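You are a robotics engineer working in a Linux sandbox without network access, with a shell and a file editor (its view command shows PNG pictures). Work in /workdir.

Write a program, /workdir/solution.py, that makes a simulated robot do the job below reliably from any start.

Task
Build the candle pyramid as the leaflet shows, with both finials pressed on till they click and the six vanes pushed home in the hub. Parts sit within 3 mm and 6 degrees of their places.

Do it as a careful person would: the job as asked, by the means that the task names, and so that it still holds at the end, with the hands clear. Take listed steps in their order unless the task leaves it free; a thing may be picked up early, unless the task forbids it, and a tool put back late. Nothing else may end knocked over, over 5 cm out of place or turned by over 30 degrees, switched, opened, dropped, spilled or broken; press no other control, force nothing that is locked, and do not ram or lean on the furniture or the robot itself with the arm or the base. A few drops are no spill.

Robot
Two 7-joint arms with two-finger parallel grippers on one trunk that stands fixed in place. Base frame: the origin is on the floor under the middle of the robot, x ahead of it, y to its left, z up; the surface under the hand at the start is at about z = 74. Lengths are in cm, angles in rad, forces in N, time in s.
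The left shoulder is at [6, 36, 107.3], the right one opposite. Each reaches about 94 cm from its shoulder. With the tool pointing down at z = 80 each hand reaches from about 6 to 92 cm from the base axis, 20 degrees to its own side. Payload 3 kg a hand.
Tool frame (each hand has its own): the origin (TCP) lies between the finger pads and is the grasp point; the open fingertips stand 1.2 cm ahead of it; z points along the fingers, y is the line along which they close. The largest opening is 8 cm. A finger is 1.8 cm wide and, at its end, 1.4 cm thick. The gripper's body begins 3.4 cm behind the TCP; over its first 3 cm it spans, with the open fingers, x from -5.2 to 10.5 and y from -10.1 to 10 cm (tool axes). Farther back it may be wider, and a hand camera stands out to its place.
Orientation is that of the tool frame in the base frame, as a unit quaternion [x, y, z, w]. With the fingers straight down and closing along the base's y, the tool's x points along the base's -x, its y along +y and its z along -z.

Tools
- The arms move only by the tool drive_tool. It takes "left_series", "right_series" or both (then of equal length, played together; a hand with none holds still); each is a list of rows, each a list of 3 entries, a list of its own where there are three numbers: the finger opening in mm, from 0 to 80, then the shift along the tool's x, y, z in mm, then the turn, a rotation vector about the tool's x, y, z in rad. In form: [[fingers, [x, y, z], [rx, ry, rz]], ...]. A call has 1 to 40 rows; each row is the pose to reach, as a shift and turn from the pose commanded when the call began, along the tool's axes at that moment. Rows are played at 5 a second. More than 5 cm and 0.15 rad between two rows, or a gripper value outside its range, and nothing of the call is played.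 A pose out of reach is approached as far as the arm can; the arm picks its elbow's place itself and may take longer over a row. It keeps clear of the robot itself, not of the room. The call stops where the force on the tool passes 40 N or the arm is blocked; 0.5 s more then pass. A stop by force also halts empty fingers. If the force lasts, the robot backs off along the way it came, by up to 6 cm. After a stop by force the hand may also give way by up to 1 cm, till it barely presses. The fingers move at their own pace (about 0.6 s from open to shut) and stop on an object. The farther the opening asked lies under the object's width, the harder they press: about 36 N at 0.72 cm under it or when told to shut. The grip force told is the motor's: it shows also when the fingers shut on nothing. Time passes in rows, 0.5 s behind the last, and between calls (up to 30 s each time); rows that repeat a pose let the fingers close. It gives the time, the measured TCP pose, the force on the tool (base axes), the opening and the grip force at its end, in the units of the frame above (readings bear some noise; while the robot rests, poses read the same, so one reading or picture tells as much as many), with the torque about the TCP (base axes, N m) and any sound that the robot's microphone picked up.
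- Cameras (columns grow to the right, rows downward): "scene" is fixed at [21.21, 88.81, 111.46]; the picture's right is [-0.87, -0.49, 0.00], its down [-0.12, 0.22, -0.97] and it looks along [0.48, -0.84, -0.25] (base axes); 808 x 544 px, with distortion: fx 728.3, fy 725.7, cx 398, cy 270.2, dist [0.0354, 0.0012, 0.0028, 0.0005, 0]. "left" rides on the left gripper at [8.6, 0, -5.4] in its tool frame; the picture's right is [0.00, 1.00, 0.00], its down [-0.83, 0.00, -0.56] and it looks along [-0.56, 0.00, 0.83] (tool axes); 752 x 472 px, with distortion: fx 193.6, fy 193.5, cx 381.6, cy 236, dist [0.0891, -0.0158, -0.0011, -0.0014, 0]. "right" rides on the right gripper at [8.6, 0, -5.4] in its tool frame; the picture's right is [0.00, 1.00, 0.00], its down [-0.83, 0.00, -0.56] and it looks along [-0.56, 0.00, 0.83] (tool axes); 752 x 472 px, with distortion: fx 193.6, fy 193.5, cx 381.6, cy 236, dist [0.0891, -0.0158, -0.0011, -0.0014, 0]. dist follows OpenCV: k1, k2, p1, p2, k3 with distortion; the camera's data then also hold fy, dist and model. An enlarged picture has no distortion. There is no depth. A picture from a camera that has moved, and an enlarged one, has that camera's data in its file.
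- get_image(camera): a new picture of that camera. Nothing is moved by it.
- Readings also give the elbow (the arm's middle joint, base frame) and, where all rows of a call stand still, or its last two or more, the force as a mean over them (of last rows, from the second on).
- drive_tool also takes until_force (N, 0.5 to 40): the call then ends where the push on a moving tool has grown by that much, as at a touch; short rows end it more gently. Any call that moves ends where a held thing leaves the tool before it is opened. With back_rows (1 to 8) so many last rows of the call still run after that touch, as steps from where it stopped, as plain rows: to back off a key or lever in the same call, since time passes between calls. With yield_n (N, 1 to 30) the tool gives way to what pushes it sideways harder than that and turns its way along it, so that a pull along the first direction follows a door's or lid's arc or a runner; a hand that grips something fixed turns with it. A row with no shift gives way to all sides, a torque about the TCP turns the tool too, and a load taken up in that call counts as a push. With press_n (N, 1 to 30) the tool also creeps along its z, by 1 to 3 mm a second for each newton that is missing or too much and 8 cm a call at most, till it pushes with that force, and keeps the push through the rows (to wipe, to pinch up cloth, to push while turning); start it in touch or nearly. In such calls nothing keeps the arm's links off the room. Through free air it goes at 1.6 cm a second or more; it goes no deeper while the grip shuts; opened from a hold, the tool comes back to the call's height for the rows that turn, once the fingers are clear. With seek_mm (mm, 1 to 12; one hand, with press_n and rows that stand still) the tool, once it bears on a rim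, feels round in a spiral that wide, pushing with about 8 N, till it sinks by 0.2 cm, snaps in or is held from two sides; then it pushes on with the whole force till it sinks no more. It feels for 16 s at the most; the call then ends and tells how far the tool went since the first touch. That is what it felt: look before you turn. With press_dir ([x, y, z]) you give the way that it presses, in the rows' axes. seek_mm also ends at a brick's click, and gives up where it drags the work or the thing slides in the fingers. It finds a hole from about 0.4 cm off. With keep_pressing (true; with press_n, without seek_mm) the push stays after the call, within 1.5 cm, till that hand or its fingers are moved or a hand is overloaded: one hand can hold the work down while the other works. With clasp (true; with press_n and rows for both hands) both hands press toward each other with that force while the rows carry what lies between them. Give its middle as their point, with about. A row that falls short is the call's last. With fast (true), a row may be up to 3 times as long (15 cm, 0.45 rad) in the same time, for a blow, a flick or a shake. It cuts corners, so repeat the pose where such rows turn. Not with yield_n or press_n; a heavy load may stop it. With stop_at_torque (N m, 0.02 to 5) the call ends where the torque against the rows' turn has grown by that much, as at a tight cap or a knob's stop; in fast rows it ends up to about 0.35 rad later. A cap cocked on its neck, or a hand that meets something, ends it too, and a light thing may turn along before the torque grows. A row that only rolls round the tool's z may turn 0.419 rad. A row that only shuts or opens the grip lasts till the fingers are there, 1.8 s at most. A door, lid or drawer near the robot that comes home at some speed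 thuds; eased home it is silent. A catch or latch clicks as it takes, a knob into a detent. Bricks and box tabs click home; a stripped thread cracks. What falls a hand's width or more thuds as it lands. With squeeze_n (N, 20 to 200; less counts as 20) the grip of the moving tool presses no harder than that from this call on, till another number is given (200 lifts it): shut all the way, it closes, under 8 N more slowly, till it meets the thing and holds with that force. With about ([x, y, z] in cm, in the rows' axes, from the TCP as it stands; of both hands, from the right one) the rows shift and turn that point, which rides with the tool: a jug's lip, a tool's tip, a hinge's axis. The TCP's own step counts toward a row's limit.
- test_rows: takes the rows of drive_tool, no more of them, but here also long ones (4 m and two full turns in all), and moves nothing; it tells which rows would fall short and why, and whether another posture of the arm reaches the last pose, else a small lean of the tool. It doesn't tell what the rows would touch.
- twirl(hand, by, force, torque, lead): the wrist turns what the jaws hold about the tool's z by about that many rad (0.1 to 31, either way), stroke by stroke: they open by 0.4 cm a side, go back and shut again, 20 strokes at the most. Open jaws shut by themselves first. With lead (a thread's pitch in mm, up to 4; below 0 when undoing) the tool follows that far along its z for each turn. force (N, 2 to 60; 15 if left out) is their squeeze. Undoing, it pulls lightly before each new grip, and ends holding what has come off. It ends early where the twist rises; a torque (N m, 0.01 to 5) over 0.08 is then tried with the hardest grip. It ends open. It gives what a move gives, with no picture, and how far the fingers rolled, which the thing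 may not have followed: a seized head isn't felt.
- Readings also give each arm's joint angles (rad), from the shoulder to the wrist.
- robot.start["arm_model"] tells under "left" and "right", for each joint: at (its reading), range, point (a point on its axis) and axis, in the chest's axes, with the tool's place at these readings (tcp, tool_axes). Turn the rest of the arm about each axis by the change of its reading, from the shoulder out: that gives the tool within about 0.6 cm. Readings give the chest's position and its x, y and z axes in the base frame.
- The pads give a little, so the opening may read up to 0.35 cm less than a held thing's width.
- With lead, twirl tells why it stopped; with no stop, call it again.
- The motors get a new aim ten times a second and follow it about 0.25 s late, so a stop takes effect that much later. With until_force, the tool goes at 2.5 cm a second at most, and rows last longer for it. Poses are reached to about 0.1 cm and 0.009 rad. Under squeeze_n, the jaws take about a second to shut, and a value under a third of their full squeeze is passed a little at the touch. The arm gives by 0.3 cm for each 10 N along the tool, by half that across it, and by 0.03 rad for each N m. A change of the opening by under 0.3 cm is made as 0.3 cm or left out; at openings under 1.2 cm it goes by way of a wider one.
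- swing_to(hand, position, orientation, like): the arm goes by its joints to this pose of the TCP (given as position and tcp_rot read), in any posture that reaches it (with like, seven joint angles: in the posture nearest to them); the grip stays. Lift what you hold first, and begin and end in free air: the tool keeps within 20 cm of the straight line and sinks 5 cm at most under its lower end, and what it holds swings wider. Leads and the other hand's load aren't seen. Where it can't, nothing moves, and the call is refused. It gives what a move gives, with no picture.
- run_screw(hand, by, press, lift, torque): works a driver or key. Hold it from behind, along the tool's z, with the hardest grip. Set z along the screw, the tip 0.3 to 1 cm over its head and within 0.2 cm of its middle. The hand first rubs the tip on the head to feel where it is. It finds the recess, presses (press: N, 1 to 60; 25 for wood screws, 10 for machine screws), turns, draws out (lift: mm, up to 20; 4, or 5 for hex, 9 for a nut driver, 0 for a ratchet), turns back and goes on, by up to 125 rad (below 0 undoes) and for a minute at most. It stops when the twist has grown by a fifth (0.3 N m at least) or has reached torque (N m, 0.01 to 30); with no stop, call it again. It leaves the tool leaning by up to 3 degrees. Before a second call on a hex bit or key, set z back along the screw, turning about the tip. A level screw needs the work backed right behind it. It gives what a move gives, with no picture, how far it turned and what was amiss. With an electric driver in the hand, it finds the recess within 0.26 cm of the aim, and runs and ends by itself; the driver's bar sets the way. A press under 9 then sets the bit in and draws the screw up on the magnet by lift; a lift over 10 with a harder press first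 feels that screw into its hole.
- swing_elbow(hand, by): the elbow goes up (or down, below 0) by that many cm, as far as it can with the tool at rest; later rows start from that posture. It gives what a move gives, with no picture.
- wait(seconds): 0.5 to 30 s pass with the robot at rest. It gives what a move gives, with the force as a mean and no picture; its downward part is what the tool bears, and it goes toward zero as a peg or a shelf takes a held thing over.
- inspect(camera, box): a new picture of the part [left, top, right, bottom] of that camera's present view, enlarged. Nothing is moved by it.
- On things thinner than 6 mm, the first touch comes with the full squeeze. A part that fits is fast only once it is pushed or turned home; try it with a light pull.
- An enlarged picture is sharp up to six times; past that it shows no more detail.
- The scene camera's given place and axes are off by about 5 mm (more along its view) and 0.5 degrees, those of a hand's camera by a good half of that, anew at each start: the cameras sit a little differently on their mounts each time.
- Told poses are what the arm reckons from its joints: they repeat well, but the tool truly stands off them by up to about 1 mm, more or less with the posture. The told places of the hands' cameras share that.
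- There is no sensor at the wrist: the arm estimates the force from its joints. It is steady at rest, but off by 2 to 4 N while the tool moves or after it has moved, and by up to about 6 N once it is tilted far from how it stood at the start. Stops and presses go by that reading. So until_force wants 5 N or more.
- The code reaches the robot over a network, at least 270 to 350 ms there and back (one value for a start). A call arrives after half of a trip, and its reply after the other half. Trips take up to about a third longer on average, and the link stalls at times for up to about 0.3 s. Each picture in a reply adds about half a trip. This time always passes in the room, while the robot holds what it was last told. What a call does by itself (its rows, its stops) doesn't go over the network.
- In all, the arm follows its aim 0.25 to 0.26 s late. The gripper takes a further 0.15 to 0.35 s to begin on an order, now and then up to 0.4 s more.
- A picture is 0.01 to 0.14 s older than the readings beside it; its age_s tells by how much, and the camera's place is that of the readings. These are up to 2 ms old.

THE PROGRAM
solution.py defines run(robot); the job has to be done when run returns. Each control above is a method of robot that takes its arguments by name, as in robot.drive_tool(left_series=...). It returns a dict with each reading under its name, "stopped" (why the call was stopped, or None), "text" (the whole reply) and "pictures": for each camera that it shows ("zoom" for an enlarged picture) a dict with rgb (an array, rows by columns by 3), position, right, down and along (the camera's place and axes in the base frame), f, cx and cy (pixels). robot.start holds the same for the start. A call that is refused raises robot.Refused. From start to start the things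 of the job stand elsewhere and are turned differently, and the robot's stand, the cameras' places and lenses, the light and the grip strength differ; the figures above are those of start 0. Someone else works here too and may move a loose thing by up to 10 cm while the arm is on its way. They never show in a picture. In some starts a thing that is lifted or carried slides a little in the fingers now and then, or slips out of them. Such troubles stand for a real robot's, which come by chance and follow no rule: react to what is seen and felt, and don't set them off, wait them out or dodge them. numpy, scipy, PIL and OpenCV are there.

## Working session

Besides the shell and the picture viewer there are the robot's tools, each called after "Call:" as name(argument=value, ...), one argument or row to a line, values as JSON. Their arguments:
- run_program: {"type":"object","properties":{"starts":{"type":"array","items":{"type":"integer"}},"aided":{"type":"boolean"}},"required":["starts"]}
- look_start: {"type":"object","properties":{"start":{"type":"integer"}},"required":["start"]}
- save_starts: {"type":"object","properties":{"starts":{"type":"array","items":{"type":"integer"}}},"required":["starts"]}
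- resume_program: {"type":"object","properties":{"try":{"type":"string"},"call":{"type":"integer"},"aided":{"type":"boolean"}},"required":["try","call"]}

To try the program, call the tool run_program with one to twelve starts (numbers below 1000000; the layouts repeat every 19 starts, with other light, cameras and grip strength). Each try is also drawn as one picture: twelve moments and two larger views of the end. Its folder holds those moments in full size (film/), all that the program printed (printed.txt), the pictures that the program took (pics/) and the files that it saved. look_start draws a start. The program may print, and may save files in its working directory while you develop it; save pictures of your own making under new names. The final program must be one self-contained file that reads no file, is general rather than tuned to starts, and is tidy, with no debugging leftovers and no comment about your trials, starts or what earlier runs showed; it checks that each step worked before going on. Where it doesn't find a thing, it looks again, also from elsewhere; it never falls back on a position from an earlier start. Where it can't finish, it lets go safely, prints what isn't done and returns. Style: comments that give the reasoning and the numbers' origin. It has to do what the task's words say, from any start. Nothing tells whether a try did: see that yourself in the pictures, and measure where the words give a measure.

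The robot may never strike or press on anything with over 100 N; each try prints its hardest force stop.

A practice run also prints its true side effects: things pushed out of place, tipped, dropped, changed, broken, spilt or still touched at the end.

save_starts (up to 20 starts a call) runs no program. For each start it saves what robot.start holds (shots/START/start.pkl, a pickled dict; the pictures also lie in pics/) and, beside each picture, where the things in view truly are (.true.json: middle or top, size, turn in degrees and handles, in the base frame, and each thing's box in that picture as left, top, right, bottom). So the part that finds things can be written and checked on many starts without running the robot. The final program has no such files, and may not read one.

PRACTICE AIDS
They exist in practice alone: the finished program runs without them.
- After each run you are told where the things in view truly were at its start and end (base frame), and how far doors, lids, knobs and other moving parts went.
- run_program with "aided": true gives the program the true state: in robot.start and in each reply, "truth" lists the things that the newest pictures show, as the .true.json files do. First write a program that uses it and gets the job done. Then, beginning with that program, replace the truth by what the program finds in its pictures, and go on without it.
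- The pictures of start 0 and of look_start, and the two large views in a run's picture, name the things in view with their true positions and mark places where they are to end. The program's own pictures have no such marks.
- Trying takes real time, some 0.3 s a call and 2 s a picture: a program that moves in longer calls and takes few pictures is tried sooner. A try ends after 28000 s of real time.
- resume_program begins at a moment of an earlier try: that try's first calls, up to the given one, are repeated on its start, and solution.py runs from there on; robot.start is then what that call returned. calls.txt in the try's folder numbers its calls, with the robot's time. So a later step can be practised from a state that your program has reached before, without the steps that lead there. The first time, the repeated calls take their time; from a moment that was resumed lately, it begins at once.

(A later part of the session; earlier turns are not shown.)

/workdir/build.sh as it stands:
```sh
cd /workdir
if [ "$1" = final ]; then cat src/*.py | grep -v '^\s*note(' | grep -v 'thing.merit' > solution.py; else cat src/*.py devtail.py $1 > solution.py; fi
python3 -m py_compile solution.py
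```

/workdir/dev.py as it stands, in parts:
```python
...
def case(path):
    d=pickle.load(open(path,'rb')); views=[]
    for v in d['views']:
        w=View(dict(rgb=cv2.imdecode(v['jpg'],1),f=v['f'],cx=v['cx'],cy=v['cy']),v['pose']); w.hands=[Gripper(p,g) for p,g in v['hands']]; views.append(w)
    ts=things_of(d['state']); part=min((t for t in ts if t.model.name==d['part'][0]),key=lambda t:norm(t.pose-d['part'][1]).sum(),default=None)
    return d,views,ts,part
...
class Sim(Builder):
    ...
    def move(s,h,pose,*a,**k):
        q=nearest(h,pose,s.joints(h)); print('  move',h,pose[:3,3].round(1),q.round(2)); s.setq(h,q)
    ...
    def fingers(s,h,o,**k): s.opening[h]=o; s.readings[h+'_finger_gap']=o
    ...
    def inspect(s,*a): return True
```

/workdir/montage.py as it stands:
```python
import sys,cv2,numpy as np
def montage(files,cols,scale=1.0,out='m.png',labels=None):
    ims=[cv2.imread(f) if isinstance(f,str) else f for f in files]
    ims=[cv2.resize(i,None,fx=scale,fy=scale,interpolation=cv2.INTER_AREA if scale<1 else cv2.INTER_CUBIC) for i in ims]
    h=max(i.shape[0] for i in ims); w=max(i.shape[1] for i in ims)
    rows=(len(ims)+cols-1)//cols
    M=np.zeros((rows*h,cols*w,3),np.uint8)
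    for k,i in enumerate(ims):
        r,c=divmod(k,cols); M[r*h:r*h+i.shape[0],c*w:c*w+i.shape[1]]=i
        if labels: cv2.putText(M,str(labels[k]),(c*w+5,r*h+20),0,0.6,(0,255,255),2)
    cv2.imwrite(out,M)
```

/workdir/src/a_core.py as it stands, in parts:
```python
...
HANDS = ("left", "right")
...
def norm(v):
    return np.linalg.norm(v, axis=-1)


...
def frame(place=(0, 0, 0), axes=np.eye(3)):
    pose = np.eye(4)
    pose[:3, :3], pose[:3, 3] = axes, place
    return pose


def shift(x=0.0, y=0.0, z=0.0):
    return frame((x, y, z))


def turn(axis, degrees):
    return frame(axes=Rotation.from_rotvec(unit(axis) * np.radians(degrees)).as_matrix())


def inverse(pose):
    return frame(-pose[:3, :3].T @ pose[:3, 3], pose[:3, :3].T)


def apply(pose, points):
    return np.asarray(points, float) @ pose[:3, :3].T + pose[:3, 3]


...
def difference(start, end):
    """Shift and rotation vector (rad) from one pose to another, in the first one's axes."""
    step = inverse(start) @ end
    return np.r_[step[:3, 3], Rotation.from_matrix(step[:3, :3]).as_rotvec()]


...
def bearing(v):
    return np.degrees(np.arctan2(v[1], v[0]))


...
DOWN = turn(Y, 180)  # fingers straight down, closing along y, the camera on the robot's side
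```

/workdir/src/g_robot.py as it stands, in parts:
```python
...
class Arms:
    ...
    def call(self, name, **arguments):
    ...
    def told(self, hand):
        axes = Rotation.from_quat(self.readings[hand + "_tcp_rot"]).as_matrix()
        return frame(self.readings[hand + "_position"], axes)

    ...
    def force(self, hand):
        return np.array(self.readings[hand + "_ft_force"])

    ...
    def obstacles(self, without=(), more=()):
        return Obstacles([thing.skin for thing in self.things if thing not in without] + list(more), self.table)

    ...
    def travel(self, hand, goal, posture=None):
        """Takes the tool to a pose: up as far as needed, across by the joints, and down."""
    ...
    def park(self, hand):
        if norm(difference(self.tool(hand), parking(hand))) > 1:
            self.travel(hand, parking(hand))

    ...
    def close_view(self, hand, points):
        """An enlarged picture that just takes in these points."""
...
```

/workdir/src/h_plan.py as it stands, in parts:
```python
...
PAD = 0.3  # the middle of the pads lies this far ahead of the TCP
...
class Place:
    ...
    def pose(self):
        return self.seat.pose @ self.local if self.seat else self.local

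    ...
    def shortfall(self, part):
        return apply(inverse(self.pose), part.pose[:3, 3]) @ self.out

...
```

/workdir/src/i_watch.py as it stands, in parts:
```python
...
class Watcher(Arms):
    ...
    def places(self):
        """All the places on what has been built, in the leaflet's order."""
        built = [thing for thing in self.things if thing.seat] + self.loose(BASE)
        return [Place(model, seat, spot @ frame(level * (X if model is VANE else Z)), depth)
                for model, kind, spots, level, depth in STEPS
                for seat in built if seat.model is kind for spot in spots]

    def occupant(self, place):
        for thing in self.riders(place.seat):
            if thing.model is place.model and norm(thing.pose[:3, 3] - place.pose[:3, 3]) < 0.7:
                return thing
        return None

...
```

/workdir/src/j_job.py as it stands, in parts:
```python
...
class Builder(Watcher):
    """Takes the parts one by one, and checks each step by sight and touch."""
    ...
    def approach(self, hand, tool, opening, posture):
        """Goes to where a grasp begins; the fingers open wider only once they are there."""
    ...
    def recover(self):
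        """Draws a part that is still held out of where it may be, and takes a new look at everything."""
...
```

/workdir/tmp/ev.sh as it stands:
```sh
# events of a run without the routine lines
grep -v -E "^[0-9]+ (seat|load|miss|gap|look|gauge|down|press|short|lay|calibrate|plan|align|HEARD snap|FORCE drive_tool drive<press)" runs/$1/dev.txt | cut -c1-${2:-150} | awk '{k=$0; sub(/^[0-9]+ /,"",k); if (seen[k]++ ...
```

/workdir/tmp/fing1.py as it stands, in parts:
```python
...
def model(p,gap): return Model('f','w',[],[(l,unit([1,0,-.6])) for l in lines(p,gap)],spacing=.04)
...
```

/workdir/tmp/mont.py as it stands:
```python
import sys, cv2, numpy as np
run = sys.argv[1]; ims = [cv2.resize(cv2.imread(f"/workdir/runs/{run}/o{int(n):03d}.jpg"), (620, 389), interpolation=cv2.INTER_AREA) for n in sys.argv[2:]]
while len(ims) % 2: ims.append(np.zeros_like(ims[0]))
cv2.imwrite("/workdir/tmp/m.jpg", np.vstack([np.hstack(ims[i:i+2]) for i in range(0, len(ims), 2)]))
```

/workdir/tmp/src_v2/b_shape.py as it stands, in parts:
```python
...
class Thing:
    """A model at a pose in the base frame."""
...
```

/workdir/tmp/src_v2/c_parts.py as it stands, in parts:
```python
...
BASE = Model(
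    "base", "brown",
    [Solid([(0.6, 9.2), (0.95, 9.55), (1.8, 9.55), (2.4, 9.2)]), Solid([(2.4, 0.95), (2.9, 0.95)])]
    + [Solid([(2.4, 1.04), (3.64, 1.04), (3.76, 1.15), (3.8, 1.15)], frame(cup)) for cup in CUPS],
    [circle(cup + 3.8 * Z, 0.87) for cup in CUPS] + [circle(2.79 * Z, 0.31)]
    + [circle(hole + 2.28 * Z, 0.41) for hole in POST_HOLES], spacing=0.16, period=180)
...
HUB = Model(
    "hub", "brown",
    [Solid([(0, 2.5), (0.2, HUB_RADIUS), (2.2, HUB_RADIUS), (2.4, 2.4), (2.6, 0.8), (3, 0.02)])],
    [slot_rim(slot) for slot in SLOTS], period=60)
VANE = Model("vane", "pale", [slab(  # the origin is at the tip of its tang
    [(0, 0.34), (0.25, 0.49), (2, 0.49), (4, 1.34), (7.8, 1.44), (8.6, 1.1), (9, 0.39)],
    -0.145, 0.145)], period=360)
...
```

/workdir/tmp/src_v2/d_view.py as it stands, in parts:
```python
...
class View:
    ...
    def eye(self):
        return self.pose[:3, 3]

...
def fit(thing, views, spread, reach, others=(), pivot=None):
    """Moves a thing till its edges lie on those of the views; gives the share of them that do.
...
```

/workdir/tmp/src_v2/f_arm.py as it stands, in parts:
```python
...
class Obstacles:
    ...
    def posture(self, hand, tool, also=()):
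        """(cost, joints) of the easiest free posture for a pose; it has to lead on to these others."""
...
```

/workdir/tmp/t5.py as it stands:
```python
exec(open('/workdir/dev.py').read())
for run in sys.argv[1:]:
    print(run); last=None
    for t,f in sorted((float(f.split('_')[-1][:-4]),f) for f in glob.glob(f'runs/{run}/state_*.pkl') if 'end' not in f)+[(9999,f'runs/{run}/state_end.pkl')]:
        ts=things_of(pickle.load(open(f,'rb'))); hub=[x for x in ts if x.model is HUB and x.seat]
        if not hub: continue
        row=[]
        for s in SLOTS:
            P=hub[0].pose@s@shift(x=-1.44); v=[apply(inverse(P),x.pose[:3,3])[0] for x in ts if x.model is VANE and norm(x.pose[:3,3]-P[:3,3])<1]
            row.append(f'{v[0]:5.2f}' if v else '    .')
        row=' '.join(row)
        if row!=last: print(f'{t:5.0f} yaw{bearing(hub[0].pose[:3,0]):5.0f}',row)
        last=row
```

View /workdir/tmp/m.jpg

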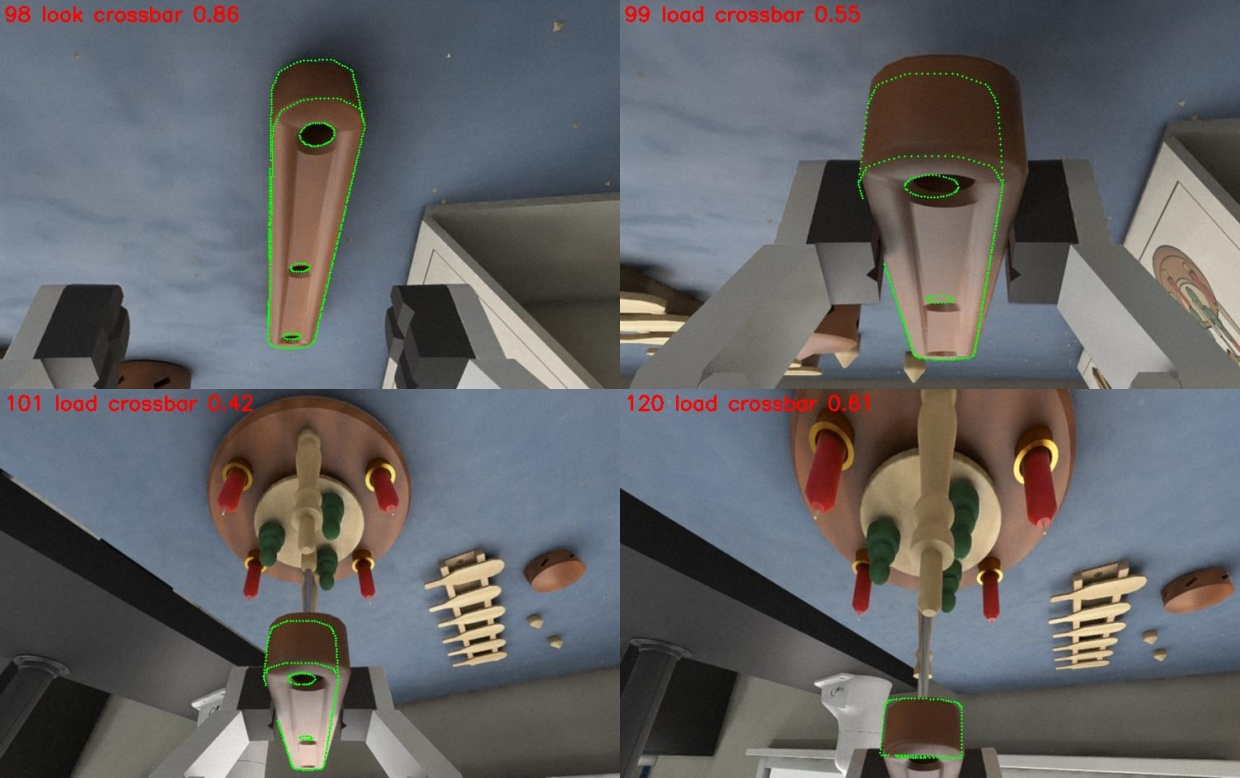

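```bash
cd /workdir; export OMP_NUM_THREADS=1; sed -n 1,60p dev.py | cut -c1-220; cat > tmp/q.py <<'E'
exec(open('/workdir/dev.py').read())
d, views, things, part = case('runs/020_start8/o099.pkl')
tool = d['state']['reckoned']['left']
print('grasp assumed', difference(np.eye(4), inverse(tool) @ part.pose))
g = inverse(tool) @ part.pose
print(apply(g, [(4.8,0,1.05), (-4.8,0,1.05)]), g.round(3))
pads = tool @ shift(z=PAD)
for dy in (0, .1, .2, .3):
    s = Thing(part.model, tool @ shift(y=dy) @ g)
    sh = fit(s, views, (0.15, 0.1, 0.15, 1, 4, 1), 0.2, [], pads)
    print(dy, sh, apply(inverse(tool) @ s.pose, [(4.8,0,1.05), (-4.8,0,1.05)]).round(2).tolist())
E
python3 tmp/q.py
```

```text
import pickle, json, glob, os, time, sys
os.chdir('/workdir')
for _f in sorted(glob.glob('/workdir/src/*.py')):
    exec(compile(open(_f).read(),_f,'exec'))
from montage import montage
def note(kind,*a):
    if kind=='merit': a[0].merit=a[1]
np.set_printoptions(precision=3,suppress=True,linewidth=200)
def campose(p):
    u,_,vt=np.linalg.svd(np.c_[p['right'],p['down'],p['along']]); return frame(p['position'],u@vt)
NOM=frame((8.6,0,-5.4),np.c_[Y,unit([-.8275,0,-.5615]),unit([-.5615,0,.8275])])
def load_run(d):
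    L=pickle.load(open(d+'/log.pkl','rb')); files=sorted(glob.glob(d+'/pics/*_zoom.png')); out=[]; st={}
    for n,k,r in L:
        st.update(r)
        if n=='inspect':
            f=files[len(out)]; p=dict(r['pictures']['zoom']); p['rgb']=cv2.imread(f)[...,::-1].copy(); h=k['camera']
            o=dict(file=f,pic=p,hand=h,told=campose(p),truth=st.get('truth'))
            for g in HANDS:
                if g+'_position' in st: o[g]=frame(st[g+'_position'],Rotation.from_quat(st[g+'_tcp_rot']).as_matrix()); o[g+'gap']=st[g+'_finger_gap']; o[g+'q']=np.array(st[g+'_joint angles'])
            if h in o: o['tool']=o[h]; o['gap']=o[h+'gap']
            out.append(o)
    return out
def handmask(v,tool,gap):
    m=np.zeros(v.blind.shape,np.uint8)
    for s in (1,-1):
        g=gap/2
        for pts in ([(x,s*y,z) for x in(-1,1) for y in (g-.05,g+1.55) for z in (-.6,1.3)],[(x,s*y,z) for x in(-1.15,1.15) for y,z in ((g+.8,-.5),(g+1.6,-.5),(g+2.8,-2.3),(g+2.8,-3.5),(g+.9,-3.5))],[(x,s*y,z) for x in(-1.
            cv2.fillConvexPoly(m,cv2.convexHull(v.project(apply(tool,pts))[0].clip(-2e4,2e4).astype(np.int32)),1)
    return m>0
def overlay(v,things,others=(),k=1,crop=None,found=True,reach=0.1):
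    im=cv2.resize(v.rgb[...,::-1],None,fx=k,fy=k,interpolation=cv2.INTER_CUBIC); allp=[]
    for t in things:
        P,n,uv,c=v.match(t,reach,others); px=v.project(apply(t.pose,P))[0]; allp.append(px)
        for pts,col in (((uv[c>.2],(0,0,255)),) if found else ())+((px,(0,255,0)),):
            q=np.round((pts+.5)*k-.5).astype(int); ok=(q>=0).all(1)&(q[:,0]<im.shape[1])&(q[:,1]<im.shape[0]); im[q[ok,1],q[ok,0]]=col
    if crop and len(np.vstack(allp)):
        a=np.vstack(allp)*k; lo=(a.min(0)-crop).clip(0).astype(int); hi=(a.max(0)+crop).astype(int); im=im[lo[1]:hi[1],lo[0]:hi[0]]
    return im
def irls(blocks,x,x0,sig,scale,iters=4,grain=None):
    """blocks: list of (fn(x)->res, indices it depends on)"""
    x=x.copy(); sig=np.asarray(sig,float)
    for _ in range(iters):
        H=np.diag(1/sig**2); g=(x-x0)/sig**2
        for fn,idx in blocks:
            r=fn(x)
            if not len(r): continue
            J=np.zeros((len(r),len(idx)))
            for k,i in enumerate(idx):
                y=x.copy(); y[i]+=1e-5; J[:,k]=(fn(y)-r)/1e-5
            w=1/(1+(r/scale)**2)**2/scale**2*min(1,60/len(r))
            H[np.ix_(idx,idx)]+=J.T@(w[:,None]*J); g[idx]+=J.T@(w*r)
        x-=np.linalg.solve(H,g)
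    return x,np.sqrt(np.diag(np.linalg.inv(H)))
MODELS={m.name:m for m in list(KIT)+list(FIXTURES)}
def things_of(state):
    ts=[Thing(MODELS[n],p) for n,p,s in state['things']]
    for t,(n,p,s) in zip(ts,state['things']): t.seat=None if s is None else ts[s]
    return ts
def case(path):
grasp assumed [-4.381 -0.224  2.758 -3.111 -0.006  0.407]
[[-0.012 -0.2    0.509]
 [-9.289 -0.241  2.978]] [[ 0.966  0.003 -0.257 -4.381]
 [ 0.004 -1.     0.004 -0.224]
 [-0.257 -0.005 -0.966  2.758]
 [ 0.     0.     0.     1.   ]]
0 0.7914285714285715 [[-0.17, -0.02, 0.53], [-9.47, -0.13, 2.93]]
0.1 0.7262247838616714 [[-0.14, 0.0, 0.5], [-9.43, -0.14, 2.91]]
0.2 0.7341389728096677 [[-0.08, 0.0, 0.47], [-9.35, -0.14, 2.94]]
0.3 0.7267267267267268 [[-0.08, 0.01, 0.47], [-9.35, -0.14, 2.94]]
```

```bash
cd /workdir; bash tmp/ev.sh 020_start0 175 | head -24; awk '$1<=175' runs/020_start0/dev.txt | cut -c1-150 | tail -12
```

```text
85 survey []
110 STOP drive_tool drive<bring<carry<site<step stopped in row 9 (left hand): the force on the tool changed by as much as w [ 0.  0. -1.] [-1.  1. -1.]
114 SETBACK the base has not stayed where it was put
348 REFUSED swing_to it found no way there; nothing moved
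362 STOP drive_tool drive<push_in<insert<bring<carry stopped in row 4 (left hand): the force on the tool changed by as much as w [-2.  4.  1.] [-1. -0. -1.]
386 STOP drive_tool drive<push_in<insert<bring<carry stopped in row 4 (left hand): the force on the tool changed by as much as w [-1.  4.  0.] [-0. -0. -1.]
411 FORCE drive_tool drive<move<aim<insert<bring None [ 0.  1. 20.] [ 1. -1.  0.]
413 FORCE drive_tool drive<move<aim<insert<bring None [ 2.  3. 28.] [ 1. -0.  0.]
415 FORCE drive_tool drive<move<aim<insert<bring None [ 2.  2. 20.] [0. 0. 0.]
419 STOP drive_tool drive<push_in<insert<bring<carry stopped in row 3 (left hand): the force on the tool changed by as much as w [-2.  3.  2.] [ 1.  0. -1.]
439 SETBACK the tree does not go in
497 FORCE drive_tool drive<move<aim<insert<bring None [-1.  0. 16.] [-0. -0.  0.]
738 STOP drive_tool drive<push_in<insert<bring<carry stopped in row 8 (left hand): the force on the tool changed by as much as w [1. 1. 1.] [-0.  1. -0.]
848 seek crossbar [ 82.98 -23.99  74.67] [ 80.68 -15.1   74.67]
1172 SETBACK the right arm has no free way to [42. 17. 94.]
1176 STOP swing_to sweep<travel<park<wide_views<survey stopped (right hand): the held thing left the tool; the commanded pose is n [-1.  3.  0.] [-0. -1.  2.] stopped (right h
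1176 SETBACK the right arm was stopped on its way (stopped (right hand): the held thing left the tool; the commanded pose is now the measured one)
1256 survey [('vane', 1)]
1401 end 1784.93 250.79
85 plan base [72.9 -0.7 76.2] 3.2 cpu12 left [-4.76 -5.67  3.75] pitch -0  -> [44.  8.]
95 look #4 base 0.92 [ 0.13  0.02 -0.05] [0.1 0.1 0.3]
100 gap 2.26 2.30 35.70
102 load #5 base 0.23 [0.08 0.02 0.17] [ 0.1  1.2 -0.7]
107 load #6 base 0.17 [0.06 0.01 0.2 ] [0.9 0.4 0.2]
110 STOP drive_tool drive<bring<carry<site<step stopped in row 9 (left hand): the force on the tool changed by as much as w [ 0.  0. -1.] [-1.  1. -1.
110 lay stopped in row 9 (left hand): the force on the tool changed by as much as w [ 0.  0. -1.] [-1.  1. -1.]
114 look #7 base 0.14 [ 0.77  0.45 -0.02] [ 0.1 -0.4  0.7]
114 SETBACK the base has not stayed where it was put
159 survey []
159 plan turntable [75.3 44.9 82.3] 2.1 cpu22 left [-0.   0.  14.5] pitch -0  
175 look #8 turntable 0.77 [ 0.06 -0.   -0.06] [-0.1  0.  -0.3]
```

```bash
cd /workdir; python3 tmp/mont.py 020_start0 4 5 6 7; awk '$1>=335 && $1<=420' runs/020_start0/dev.txt | cut -c1-130 | grep -v -E "seat|STOP" | head -40
```

```text
338 look #28 tree 0.91 [ 0.06 -0.06  0.02] [-0.  0.  0.]
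343 gap 1.22 1.65 36.10
345 load #29 tree 0.71 [ 0.39  0.01 -0.58] [-0.  -4.6 -0. ]
348 REFUSED swing_to it found no way there; nothing moved
358 load #31 tree 0.77 [-0.04  0.    0.01] [0.1 0.1 0.2]
358 miss [ 0.06  0.01 -1.6 ] [-0.3 -0.3  0.1]
359 load #33 tree 0.71 [-0.01  0.   -0.  ] [ 0.1 -0.1  0.1]
359 miss [-0.02  0.    0.  ] [-0.3  0.  -0.6]
362 down 0.85 stopped in row 4 (left hand): the force on the tool changed by as much as w [-2.  4.  1.] [-1. -0. -1.]
379 press 8 {'seek_mm': 3} None [-2.  7.  7.] [-0.  0. -1.] the left tool went since the first touch: [0.18, -0.17, -0.08]
381 short 0.97
382 load #35 tree 0.79 [ 0.   -0.    0.02] [-0.5 -1.6 -0.8]
382 miss [-0.27  0.15 -0.37] [ 0.7 -1.5  3.5]
383 load #37 tree 0.77 [-0.01  0.    0.  ] [-0.1  0.1 -0.1]
383 miss [-0.03 -0.01 -0.02] [ 0.2 -0.2 -0.3]
386 down 1.08 stopped in row 4 (left hand): the force on the tool changed by as much as w [-1.  4.  0.] [-0. -0. -1.]
403 press 8 {'seek_mm': 3} None [0. 3. 8.] [-0. -0. -1.] the left tool went since the first touch: [0.1, 0.24, -0.04]
404 short 0.76
406 load #39 tree 0.80 [ 0.01  0.01 -0.04] [-0.2  0.2 -0.3]
406 miss [-0.25  0.35 -0.56] [0.9 0.4 0.5]
407 load #41 tree 0.81 [-0.01 -0.    0.01] [-0.2 -0.4 -0.3]
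407 miss [-0.18 -0.36 -0.24] [-1.  -2.4  7. ]
409 load #43 tree 0.81 [ 0.09 -0.   -0.04] [0.5 1.9 0.7]
409 miss [-0.2  -0.33 -0.33] [-1.2  1.3  2.3]
411 FORCE drive_tool drive<move<aim<insert<bring None [ 0.  1. 20.] [ 1. -1.  0.]
411 load #45 tree 0.62 [ 0.04 -0.02 -0.05] [ 0.7 -1.1  1.1]
411 miss [ 0.1  -0.32 -0.39] [-1.6 -1.1  1.3]
413 FORCE drive_tool drive<move<aim<insert<bring None [ 2.  3. 28.] [ 1. -0.  0.]
413 load #47 tree 0.64 [ 0.02 -0.01 -0.01] [ 0.4 -0.1  0.6]
413 miss [ 0.13 -0.32 -0.4 ] [-0.2 -0.4  0.5]
415 FORCE drive_tool drive<move<aim<insert<bring None [ 2.  2. 20.] [0. 0. 0.]
415 load #49 tree 0.81 [-0.08  0.01  0.06] [-0.2  0.4 -0.3]
415 miss [-0.12  0.02  0.4 ] [0.2 0.2 1.7]
416 load #51 tree 0.81 [-0.02 -0.    0.01] [ 0.  -0.1  0. ]
416 miss [-0.11  0.03  0.42] [0.4 0.2 2.3]
419 down 0.90 stopped in row 3 (left hand): the force on the tool changed by as much as w [-2.  3.  2.] [ 1.  0. -1.]
```

View /workdir/tmp/m.jpg

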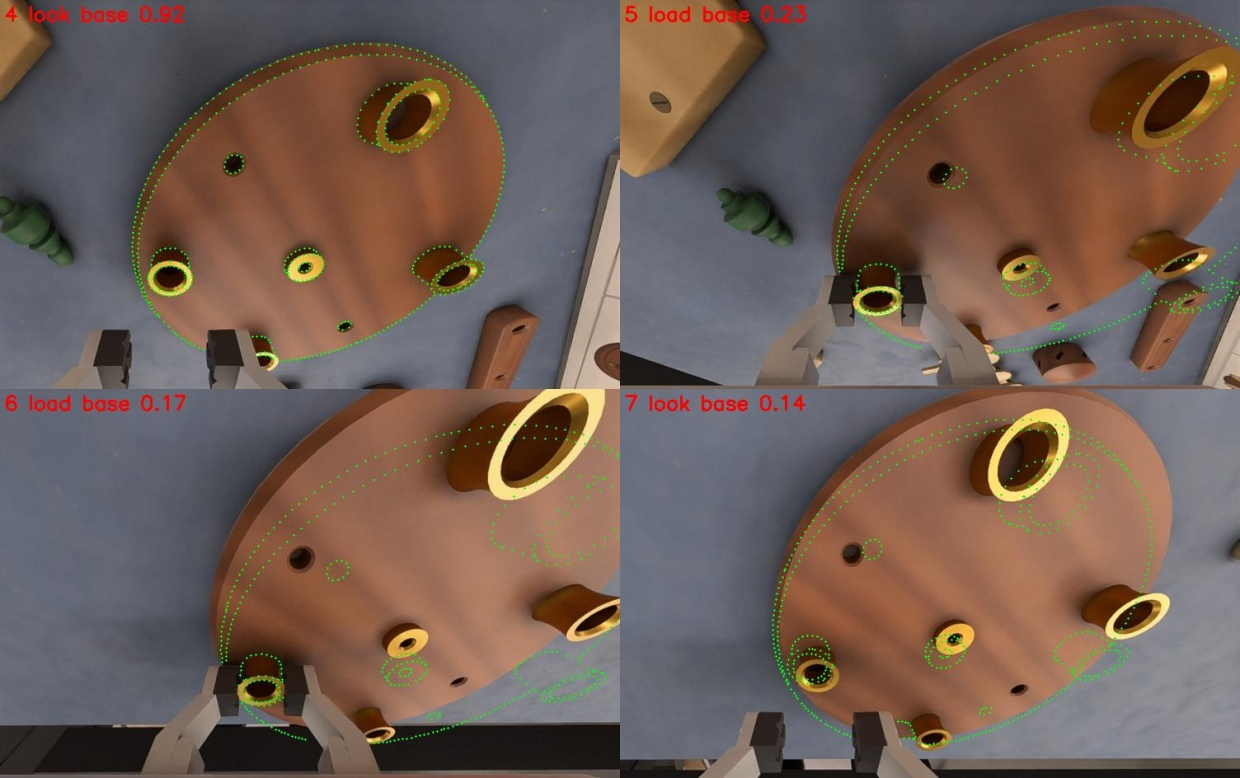

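```bash
cd /workdir; python3 tmp/mont.py 020_start0 28 29 33 32; awk '$1>=300 && $1<=340' runs/020_start0/dev.txt | grep plan; awk '$1>=439 && $1<=520' runs/020_start0/dev.txt | cut -c1-130 | grep -v -E "seat|STOP|gauge" | head -30
```

```text
304 plan tree [88.6  4.  76.8] 10.5 cpu100 left [-0.24  0.    4.68] pitch 52  
439 SETBACK the tree does not go in
482 survey []
491 load #55 tree 0.49 [-0.32  0.01  0.19] [-0.3 -1.  -0.5]
491 miss [ 0.26 -0.84 -1.26] [1.  1.1 2.8]
493 load #57 tree 0.55 [ 0.15  0.01 -0.61] [0.4 4.3 0.5]
493 miss [-0.   -0.37 -0.44] [-0.1  4.5  6.4]
495 load #59 tree 0.60 [ 0.11 -0.02 -0.14] [-0.3  1.3 -0.3]
495 miss [-0.21 -0.32 -0.43] [-0.9 -0.1  4.5]
497 FORCE drive_tool drive<move<aim<insert<bring None [-1.  0. 16.] [-0. -0.  0.]
497 load #61 tree 0.95 [-0.74 -0.    0.86] [  0.3 -14.1   0.5]
497 miss [ 0.31 -0.23  0.48] [ -1.1 -14.2   2.1]
499 load #63 tree 0.93 [-0.    0.    0.03] [ 0.3 -3.3  0.6]
499 miss [ 0.31 -0.11  0.41] [-0.4 -4.3  2.9]
501 load #65 tree 0.95 [-0.  0.  0.] [ 0.  -0.1  0. ]
501 miss [0.08 0.02 0.21] [1.  1.2 0. ]
503 load #67 tree 0.95 [-0. -0.  0.] [-0. -0. -0.]
503 miss [ 0.02 -0.01 -0.04] [0.3 0.3 0.3]
505 down 0.00 None [-2.  2.  7.] [ 1. -1.  1.]
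508 press 8 {} None [-2.  3.  9.] [ 1. -1.  1.]
509 short 0.36
512 press 28 {} None [-4.  5. 27.] [ 1. -1.  1.]
513 short 0.08
516 plan tree [89.8 17.3 76.8] 8.1 cpu135 left [-0.15  0.    4.76] pitch 30  
```

View /workdir/tmp/m.jpg

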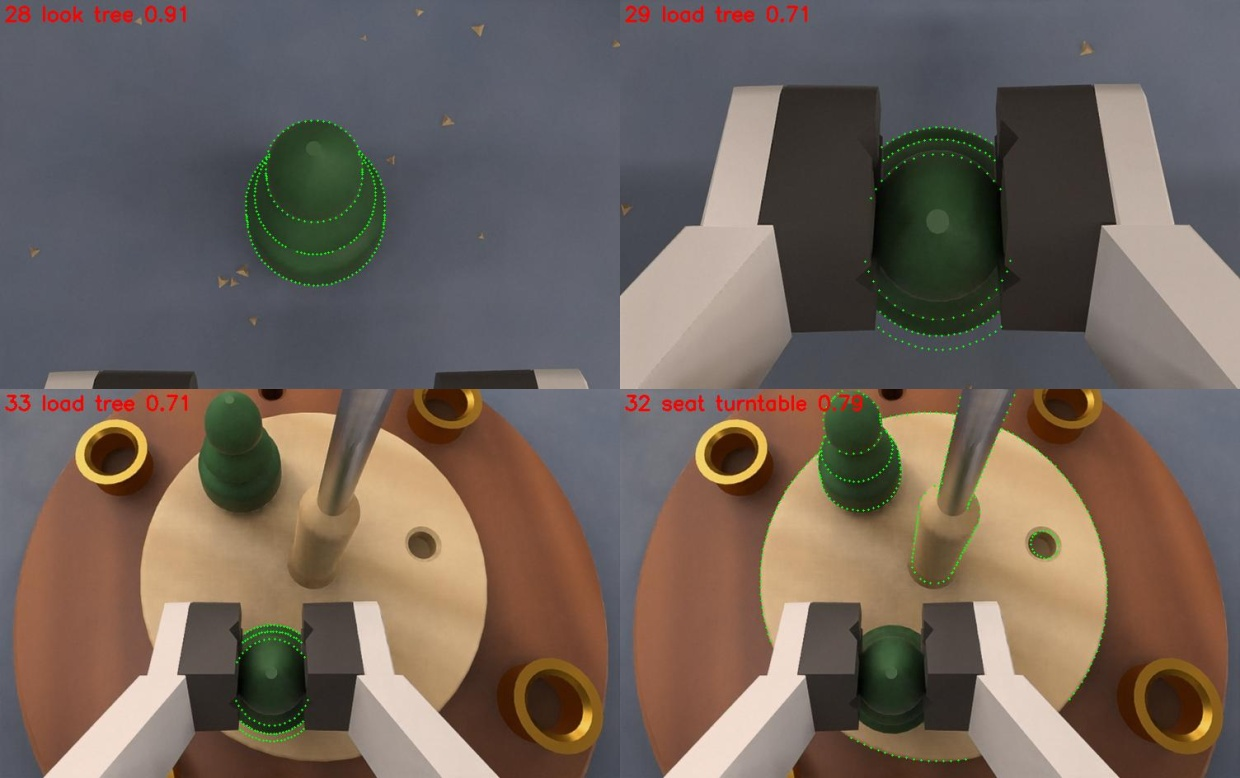

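```bash
cd /workdir; export OMP_NUM_THREADS=1; cat > tmp/q.py <<'E'
exec(open('/workdir/dev.py').read())
import sys
for f in sorted(glob.glob('runs/020_start*/o*.pkl')):
    d = pickle.load(open(f,'rb'))
    if d['kind'] != 'load' or d['part'][0] in ('crossbar',): continue
    d, views, things, part = case(f)
    hand = list(d['state']['load'])[0]; tool = d['state']['reckoned'][hand]; pads = tool @ shift(z=PAD)
    scr = [t for t in things if t is not part and norm(t.middle - part.middle) > .3]
    t0 = time.time(); res = []
    if part.model is BASE: starts = [turn(X, a) @ turn(Z, c) for a in (0, -4, 4) for c in range(-16, 17, 2)]
    else: starts = [turn(Y, a) for a in range(-24, 25, 6)]
    for ch in starts:
        s = Thing(part.model, pads @ ch @ inverse(pads) @ part.pose)
        sh = fit(s, views, (0.3, 0.05, 0.3, 5 if part.model is BASE else 1, 6, 2), 0.3, scr, pads)
        res.append((sh, difference(np.eye(4), inverse(pads) @ s.pose @ inverse(part.pose) @ pads)))
    b = max(res, key=lambda r: r[0]); old = difference(np.eye(4), inverse(pads) @ d['seen'] @ inverse(part.pose) @ pads)
    s = Thing(part.model, d['seen']); osh = fit(s, views, [.001]*6, 0.06, scr)
    print(f[9:], part.model.name, f"old {osh:.2f}", old[:3].round(2), np.degrees(old[3:]).round(), f"new {b[0]:.2f}", b[1][:3].round(2), np.degrees(b[1][3:]).round(), f"{time.time()-t0:.1f}s")
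E
python3 tmp/q.py | head -50; python3 tmp/t5.py 020_start7 020_start9 020_start4 020_start5; for s in 7 4; do grep -E "^[0-9]+ (short|gauge #[0-9]+ vane)" runs/020_start$s/dev.txt | awk '$1>735' | cut -c1-75 | head -18; done
```

```text
start0/o005.pkl base old 0.22 [0.08 0.02 0.17] [ 0.  1. -1.] new 0.43 [-0.02 -0.03  0.25] [ 3.  1. -5.] 2.1s
start0/o006.pkl base old 0.17 [0.06 0.01 0.2 ] [1. 0. 0.] new 0.51 [-0.07 -0.02  0.29] [  3.   1. -13.] 1.9s
start0/o029.pkl tree old 0.71 [ 0.39  0.01 -0.58] [-0. -5. -0.] new 0.65 [ 0.28 -0.04 -0.24] [-0. -7. -1.] 0.3s
start0/o033.pkl tree old 0.73 [-0.01  0.   -0.  ] [ 0. -0.  0.] new 0.73 [-0.  0. -0.] [ 0. -0.  0.] 0.3s
start0/o045.pkl tree old 0.63 [ 0.04 -0.02 -0.05] [ 1. -1.  1.] new 0.66 [-0.   -0.01 -0.06] [1. 9. 2.] 0.3s
start0/o047.pkl tree old 0.65 [ 0.02 -0.01 -0.01] [ 0. -0.  1.] new 0.67 [ 0.1  -0.01 -0.03] [ 0. -1.  0.] 0.3s
start0/o055.pkl tree old 0.50 [-0.32  0.01  0.19] [-0. -1. -0.] new 0.95 [-0.67  0.01  0.33] [-1. -9. -1.] 0.3s
start0/o057.pkl tree old 0.55 [ 0.15  0.01 -0.61] [0. 4. 1.] new 0.96 [-0.34 -0.    0.19] [-0. -8. -0.] 0.3s
start0/o059.pkl tree old 0.56 [ 0.11 -0.02 -0.14] [-0.  1. -0.] new 0.58 [ 0.12 -0.02 -0.15] [-0.  1. -1.] 0.3s
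start0/o071.pkl tree old 0.57 [ 0.45 -0.    0.35] [-0. -5. -0.] new 0.91 [ 0.16 -0.    0.2 ] [-0.  1. -0.] 0.3s
start0/o073.pkl tree old 0.56 [-0.11  0.   -0.04] [0. 2. 0.] new 0.84 [-0.33  0.   -0.11] [0. 6. 0.] 0.3s
start0/o075.pkl tree old 0.56 [-0.07  0.01 -0.01] [0. 1. 0.] new 0.88 [-0.23  0.   -0.05] [ 0.  4. -0.] 0.3s
start6/o084.pkl candle old 0.36 [ 0.14 -0.01  0.03] [1. 3. 0.] new 0.44 [ 0.09 -0.01  0.12] [1. 6. 0.] 0.2s
start6/o163.pkl hub old 0.20 [ 1.45  0.05 -0.17] [-1. 18.  2.] new 0.17 [ 0.12  0.03 -0.02] [-0. 22. -0.] 0.3s
start8/o059.pkl candle old 0.68 [-0.58 -0.    0.84] [ 0.  6. -0.] new 0.72 [0.36 0.01 0.21] [  1. -11.   0.] 0.2s
020_start7
  740 yaw   59     .     .     .     .     .     .
  774 yaw   60  0.03     .     .     .     .     .
  824 yaw   63  0.03  0.03     .     .     .     .
  867 yaw   67  0.03  0.03  0.10     .     .     .
  909 yaw   68  0.03  0.03  0.10  0.06     .     .
  941 yaw   69  0.03  0.03  0.10  0.06  0.01     .
  969 yaw   70  0.03  0.03  0.10  0.06  0.01  0.01
 1003 yaw   60  0.18 -0.01  0.28  0.13 -0.01 -0.03
 1070 yaw   60  0.18 -0.02  0.28  0.11 -0.01 -0.03
 1139 yaw   60  0.18 -0.02  0.26  0.11 -0.01 -0.02
 1202 yaw   60  0.18 -0.02  0.27  0.11 -0.00 -0.02
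 1269 yaw   60  0.18 -0.02  0.26  0.11 -0.01 -0.03
020_start9
  730 yaw  120     .     .     .     .     .     .
  861 yaw  172  0.10     .     .     .     .     .
  897 yaw  173  0.10  0.04     .     .     .     .
  926 yaw  174  0.10  0.04  0.13     .     .     .
  952 yaw  174  0.10  0.04  0.13  0.02     .     .
  978 yaw  174  0.10  0.04  0.13  0.02  0.00     .
 1036 yaw  173  0.13  0.04  0.29 -0.03  0.12     .
 1060 yaw  174  0.13  0.04  0.21 -0.03  0.12  0.03
 1126 yaw  174  0.15  0.02  0.30  0.04 -0.05 -0.04
020_start4
  744 yaw   78     .     .     .     .     .     .
  778 yaw   77 -0.08     .     .     .     .     .
  818 yaw   83 -0.08  0.04     .     .     .     .
  857 yaw   83 -0.08  0.04  0.07     .     .     .
  895 yaw   85 -0.08  0.04  0.07  0.14     .     .
  929 yaw   88 -0.08  0.04  0.07  0.14  0.07     .
  956 yaw   92 -0.08  0.04  0.07  0.14  0.07  0.03
 9999 yaw   81 -0.02  0.11  0.02  0.11  0.00 -0.04
020_start5
  833 yaw    1     .     .     .     .     .     .
  865 yaw    1 -0.04     .     .     .     .     .
  902 yaw    3 -0.04 -0.01     .     .     .     .
  944 yaw    5 -0.04 -0.01  0.03     .     .     .
  984 yaw    7 -0.04 -0.01  0.03  0.08     .     .
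 1027 yaw    8 -0.04 -0.01  0.03  0.08  0.02     .
 1060 yaw    9 -0.04 -0.01  0.03  0.08  0.02  0.02
 9999 yaw   -1  0.10 -0.06 -0.09  0.09  0.02 -0.01
737 short -0.13
767 short 0.84 [0.84 0.01 0.02] [0.1 0.4 0.6]
770 short -0.01 [-0.01 -0.02 -0.  ] [ 0.  -0.8  0.8]
774 gauge #164 vane 0.97 [0.03 0.05 0.04] [-0.1  2.1 -3.3]
811 short 1.49 [ 1.49  0.36 -0.44] [1.6 6.4 6.2]
818 short 0.61 [0.61 0.   0.01] [ 0.2 -0.7 -0.2]
820 short -0.04 [-0.04 -0.04  0.03] [ 0.1 -0.5 -1.5]
824 gauge #190 vane 0.98 [0.03 0.04 0.04] [ 0.   1.9 -4.1]
860 short 0.81 [0.81 0.01 0.01] [-0.3 -1.3  0.4]
862 short 0.01 [0.01 0.   0.02] [-0.1 -0.7 -2. ]
867 gauge #206 vane 0.99 [0.1  0.04 0.04] [ 0.1  1.9 -4. ]
902 short 0.71 [ 0.71 -0.01  0.03] [0.2 0.2 0.2]
905 short -0.02 [-0.02 -0.04  0.02] [-0.3 -1.  -1.3]
909 gauge #218 vane 0.90 [0.06 0.04 0.05] [-0.1  2.  -3.8]
934 short 1.04 [ 1.04 -0.03  0.03] [-0.2  0.1  0.3]
937 short -0.02 [-0.02 -0.    0.  ] [-0.2 -0.6 -0.4]
941 gauge #230 vane 0.98 [0.01 0.05 0.04] [-0.2  2.1 -3.8]
962 short 0.83 [ 0.83 -0.    0.01] [-0.  -0.2 -0.6]
741 short -0.12
771 short 0.84 [ 0.84 -0.    0.09] [-0.2  0.6  1. ]
774 short -0.13 [-0.13  0.   -0.08] [ 0.  -2.1 -0.4]
778 gauge #162 vane 0.90 [-0.08  0.06  0.03] [-0.8  1.8 -3.8]
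811 short 1.16 [ 1.16 -0.01  0.01] [ 1.  -0.1  0.2]
814 short -0.00 [-0.    0.02  0.07] [-0.6  1.3 -3.6]
818 gauge #178 vane 0.97 [0.04 0.04 0.05] [ 0.1  2.  -3.5]
851 short 0.89 [0.89 0.03 0.03] [0.  0.4 0.5]
853 short 0.00 [ 0.   -0.06  0.03] [-0.2 -0.6 -0.8]
857 gauge #190 vane 0.92 [0.07 0.04 0.05] [-0.1  2.1 -3.7]
888 short 0.84 [0.84 0.03 0.02] [-0.4 -0.3 -0.5]
890 short 0.01 [ 0.01 -0.04  0.02] [-0.5 -0.4 -0.9]
895 gauge #204 vane 0.96 [0.14 0.05 0.06] [-0.5  2.2 -4. ]
922 short 1.01 [ 1.01 -0.    0.01] [-0.6 -1.7  0.1]
925 short 0.01 [ 0.01 -0.01 -0.  ] [-0.  -1.4  0.8]
929 gauge #222 vane 0.98 [0.07 0.04 0.07] [-0.1  1.9 -4.1]
949 short 1.07 [ 1.07 -0.01  0.  ] [ 1.5 -0.8  3.6]
952 short 0.02 [0.02 0.   0.01] [ 0.   0.4 -0.6]
```

```bash
cd /workdir; cat mkres.py; ls runs/020_start7/state_* | tail -6; python3 mkres.py 020_start7 1003; tail -c 900 tmp/res.py
```

```text
# python3 mkres.py RUN TIME -> tmp/res.py (state restore) and prints the call number
import sys,pickle,base64,glob
d='runs/'+sys.argv[1]; f=min(glob.glob(d+'/state_*.pkl'),key=lambda f:abs(pickle.load(open(f,'rb'))['readings']['time']-float(sys.argv[2])))
st=pickle.load(open(f,'rb')); t=st['readings']['time']
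calls=[l.split() for l in open(d+'/calls.txt') if l[0].isdigit()]
n=[c for c in calls if float(c[1])<=t+.06][-1]
lens={h:{k:v for k,v in pickle.load(open('shots/0/start.pkl','rb'))['pictures'][h].items() if k!='rgb'} for h in('left','right')}
open('tmp/res.py','w').write(f"""
import base64 as _b64
_ST=_pk.loads(_b64.b64decode({base64.b64encode(pickle.dumps((st,lens)))!r}))
_i1=Arms.__init__
def _init2(self,robot):
    _i1(self,robot); st,lens=_ST; M={{m.name:m for m in list(KIT)+list(FIXTURES)}}
    self.lens=lens; self.things=[Thing(M[n],p) for n,p,_ in st['things']]
    for t,(_,_,i) in zip(self.things,st['things']): t.seat=None if i is None else self.things[i]
    self.table,self.mount,self.opening=st['table'],st['mount'],st['opening']
    self.readings={{**st['readings'],**self.readings}}; self.__dict__.update(st.get('more',dict(sited=True,surveys=1)))
    for t in self.things: t.clicked=True
    self.load={{h:(self.things[i],g) for h,(i,g) in st['load'].items()}}
    self.calibrate=lambda h:True; r0=self.reach; rec=self.recover
    def first(): self.reach=r0; self.recover=rec
    self.reach=lambda *a:True; self.recover=first
Arms.__init__=_init2
""")
print(f,n)
runs/020_start7/state_823.9.pkl
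runs/020_start7/state_866.8.pkl
runs/020_start7/state_908.6.pkl
runs/020_start7/state_941.1.pkl
runs/020_start7/state_969.4.pkl
runs/020_start7/state_end.pkl
runs/020_start7/state_1002.7.pkl ['537', '1002.7', 's', 'swing_to']
S8kHPtj92cRsN4C2Qvy9uowG8BVK/x7q4jQbwVr8AAAAAAAAAAJR0lGKMBW1vZGVslIwGcmFkaWFslIwFYWdlX3OURz+haHKwIMScdXWGlC4='))
_i1=Arms.__init__
def _init2(self,robot):
    _i1(self,robot); st,lens=_ST; M={m.name:m for m in list(KIT)+list(FIXTURES)}
    self.lens=lens; self.things=[Thing(M[n],p) for n,p,_ in st['things']]
    for t,(_,_,i) in zip(self.things,st['things']): t.seat=None if i is None else self.things[i]
    self.table,self.mount,self.opening=st['table'],st['mount'],st['opening']
    self.readings={**st['readings'],**self.readings}; self.__dict__.update(st.get('more',dict(sited=True,surveys=1)))
    for t in self.things: t.clicked=True
    self.load={h:(self.things[i],g) for h,(i,g) in st['load'].items()}
    self.calibrate=lambda h:True; r0=self.reach; rec=self.recover
    def first(): self.reach=r0; self.recover=rec
    self.reach=lambda *a:True; self.recover=first
Arms.__init__=_init2
```

```bash
cd /workdir; cat tmp/res.py > tmp/t_nudge.py; cat >> tmp/t_nudge.py <<'E'

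def show(b):
    seats = {t: t.seat for t in b.things}
    b.inspect()
    for t, s in seats.items(): t.seat = s
    hub = next(t for t in b.things if t.model is HUB)
    print("proud", [round(p.shortfall(b.occupant(p)), 2) for p in b.places() if p.model is VANE and b.occupant(p)], round(bearing(hub.pose[:3, 0]), 1), hub.pose[:3, 3].round(2))
def tips(b, slot, spins):
    hub = next(t for t in b.things if t.model is HUB)
    return [hub.pose @ turn(Z, 60 * slot) @ shift(10.24 + (1.44 if s % 180 else 0.84), 0, 2.1) @ turn(Z, s) @ DOWN for s in spins], (hub.pose @ turn(Z, 60 * slot))[:3, 0]
def nudge(b, slot, over):
    tools, out = tips(b, slot, (0, 90, 180, 270)); ob = b.obstacles()
    (_, q), hand, tool = min(((ob.posture(h, frame(out) @ t), h, t) for h in HANDS for t in tools), key=lambda w: w[0][0])
    b.approach(hand, frame(out) @ tool, 0, q)
    b.move(hand, frame(out) @ tool)
    b.move(hand, frame(-over * out) @ tool, 0.12)
    print("force", b.force(hand), b.readings.get("heard"))
    b.close_view(hand, apply(tool, [(3, 3, 0), (-3, -3, 2)]))
    b.move(hand, frame(0.4 * out) @ tool, 0.06)
    b.move(hand, frame(out + 5 * Z) @ tool)
def run(robot):
    b = Builder(robot); b.recover()
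    hub = next(t for t in b.things if t.model is HUB)
    for t in b.things:
        if t.model is VANE and t.pose[2, 3] > 85: t.seat = hub
    show(b)
    for slot in (0, 2): nudge(b, slot, 0.3)
    show(b)
    for slot in (3,): nudge(b, slot, 0.45)
    show(b)
    side = max(range(6), key=lambda s: (hub.pose @ turn(Z, 60 * s))[1, 0])
    goals = {}
    b.park("left"); b.park("right")
    for hand, slot in (("left", side), ("right", side + 3)):
        (tool,), out = tips(b, slot, (180,))
        b.fingers(hand, 0); b.travel(hand, frame(out + 5 * Z) @ tool); b.move(hand, frame(out) @ tool); b.move(hand, frame(0.05 * out) @ tool, 0.15)
        goals[hand] = tool, out
    print("apart", norm(b.told("left")[:3, 3] - b.told("right")[:3, 3]))
    for k in range(7):
        r = b.call("drive_tool", left_series=[[0, [-0.7, 0, 0], [0, 0, 0]], [0, [-1.5, 0, 0], [0, 0, 0]], [0, [-1.5, 0, 0], [0, 0, 0]]], right_series=[[0, [-0.7, 0, 0], [0, 0, 0]], [0, [-1.5, 0, 0], [0, 0, 0]], [0, [-1.5, 0, 0], [0, 0, 0]]])
        print("apart", round(norm(b.told("left")[:3, 3] - b.told("right")[:3, 3]), 2), b.force("left").round(), b.force("right").round(), r["stopped"], r.get("heard"))
        if r["stopped"] or norm(b.force("left")) > 30: break
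    for hand in HANDS: b.close_view(hand, apply(b.tool(hand), [(3, 3, 0), (-8, -3, 2)]))
    rows = [[0, [0.5 * i, 0, 0], [0, 0, 0]] for i in range(1, 36)]
    b.call("drive_tool", left_series=rows, right_series=rows)
    for hand in HANDS:
        b.reckoned[hand] = b.told(hand); b.move(hand, shift(z=6) @ b.tool(hand)); b.park(hand)
    show(b)
E
bash build.sh tmp/t_nudge.py
```

```text
(no output)
```

Call:
resume_program(
  try="020_start7",
  call=537,
)

```text
start 7: the program ran to its end; ended at 1153 s after 69 calls; force stops 0; side effects: none; picture: runs/022_start7/film.png
truly, at the start (base frame, cm): candle pyramid base middle [71.3, -3.0, 75.9], turned 80.0 degrees; pyramid turntable middle [90.3, -1.3, 82.3], turned 77.0 degrees; little green tree middle [60.0, 25.3, 76.8], turned -108.0 degrees; little green tree middle [68.7, 38.2, 76.8], turned -163.0 degrees; little green tree middle [57.2, 5.6, 76.8], turned -151.0 degrees; red candle middle [66.4, 28.0, 77.7], turned -90.0 degrees; red candle middle [66.4, 23.0, 77.7], turned -90.0 degrees; red candle middle [66.4, 18.0, 77.7], turned -90.0 degrees; red candle middle [66.4, 13.0, 77.7], turned -90.0 degrees; pale pyramid post middle [83.5, 25.0, 82.5], turned -90.0 degrees; pale pyramid post middle [83.5, 30.0, 82.5], turned -90.0 degrees; pyramid crossbar middle [82.9, -49.1, 74.7], turned -102.0 degrees; fan hub middle [79.8, -29.3, 75.2], turned -113.0 degrees; fan vane middle [68.5, -22.4, 75.4], turned 4.0 degrees; fan vane middle [68.3, -28.0, 75.4], turned 0.0 degrees; fan vane middle [68.3, -33.0, 75.4], turned 0.0 degrees
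truly, at the end (base frame, cm): candle pyramid base middle [46.2, -6.9, 75.9], turned 120.0 degrees; pyramid turntable middle [46.2, -6.9, 83.6], turned 179.0 degrees; little green tree middle [43.3, -8.5, 80.2], turned -98.0 degrees; little green tree middle [49.0, -8.6, 80.2], turned 6.0 degrees; little green tree middle [46.3, -3.6, 80.2], turned -162.0 degrees; red candle middle [48.7, 0.1, 79.3], turned -91.0 degrees; red candle middle [53.5, -8.1, 79.3], turned 169.0 degrees; red candle middle [43.7, -13.8, 79.3], turned 9.0 degrees; red candle middle [38.9, -5.6, 79.3], turned -72.0 degrees; pale pyramid post middle [42.6, -0.8, 82.1], turned -150.0 degrees; pale pyramid post middle [49.7, -12.9, 82.1], turned -129.0 degrees; pyramid crossbar middle [46.2, -6.9, 87.6], turned -60.0 degrees; fan hub middle [46.2, -6.8, 91.8], turned -66.0 degrees; fan vane middle [49.8, -2.2, 92.0], turned 51.0 degrees; fan vane middle [44.0, -1.5, 92.1], turned 112.0 degrees; fan vane middle [40.3, -6.0, 92.0], turned 171.0 degrees
proud [np.float64(0.19), np.float64(0.02), np.float64(0.34), np.float64(0.05), np.float64(-0.02), np.float64(-0.02)] 60.1 [46.05 -6.95 90.55]
force [0.4 0.7 0. ] snap
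force [-1.5 -1.3  0.4] snap
proud [np.float64(-0.03), np.float64(-0.02), np.float64(-0.01), np.float64(0.13), np.float64(-0.01), np.float64(-0.03)] 57.8 [46.04 -6.94 90.54]
force [-1.3  1.1  0. ] snap
proud [np.float64(-0.05), np.float64(-0.02), np.float64(-0.01), np.float64(-0.02), np.float64(-0.01), np.float64(-0.01)] 56.6 [46.06 -6.93 90.55]
apart 22.360693191401737
apart 22.19 [-1.  2.  0.] [ 2. -1. -0.] None None
apart 22.07 [-3.  6.  1.] [ 3. -4.  0.] None None
apart 22.04 [-3.  9.  1.] [ 3. -6.  0.] None None
apart 22.01 [-5. 12.  0.] [ 4. -9.  1.] None None
apart 22.0 [-7. 16.  2.] [  6. -12.   2.] None None
apart 21.95 [-8. 19.  3.] [  8. -15.   4.] None None
apart 21.93 [-9. 22.  3.] [  8. -18.   4.] None None
proud [np.float64(0.06), np.float64(-0.02), np.float64(0.13), np.float64(0.05), np.float64(-0.01), np.float64(-0.01)] 53.7 [46.08 -6.9  90.56]
```

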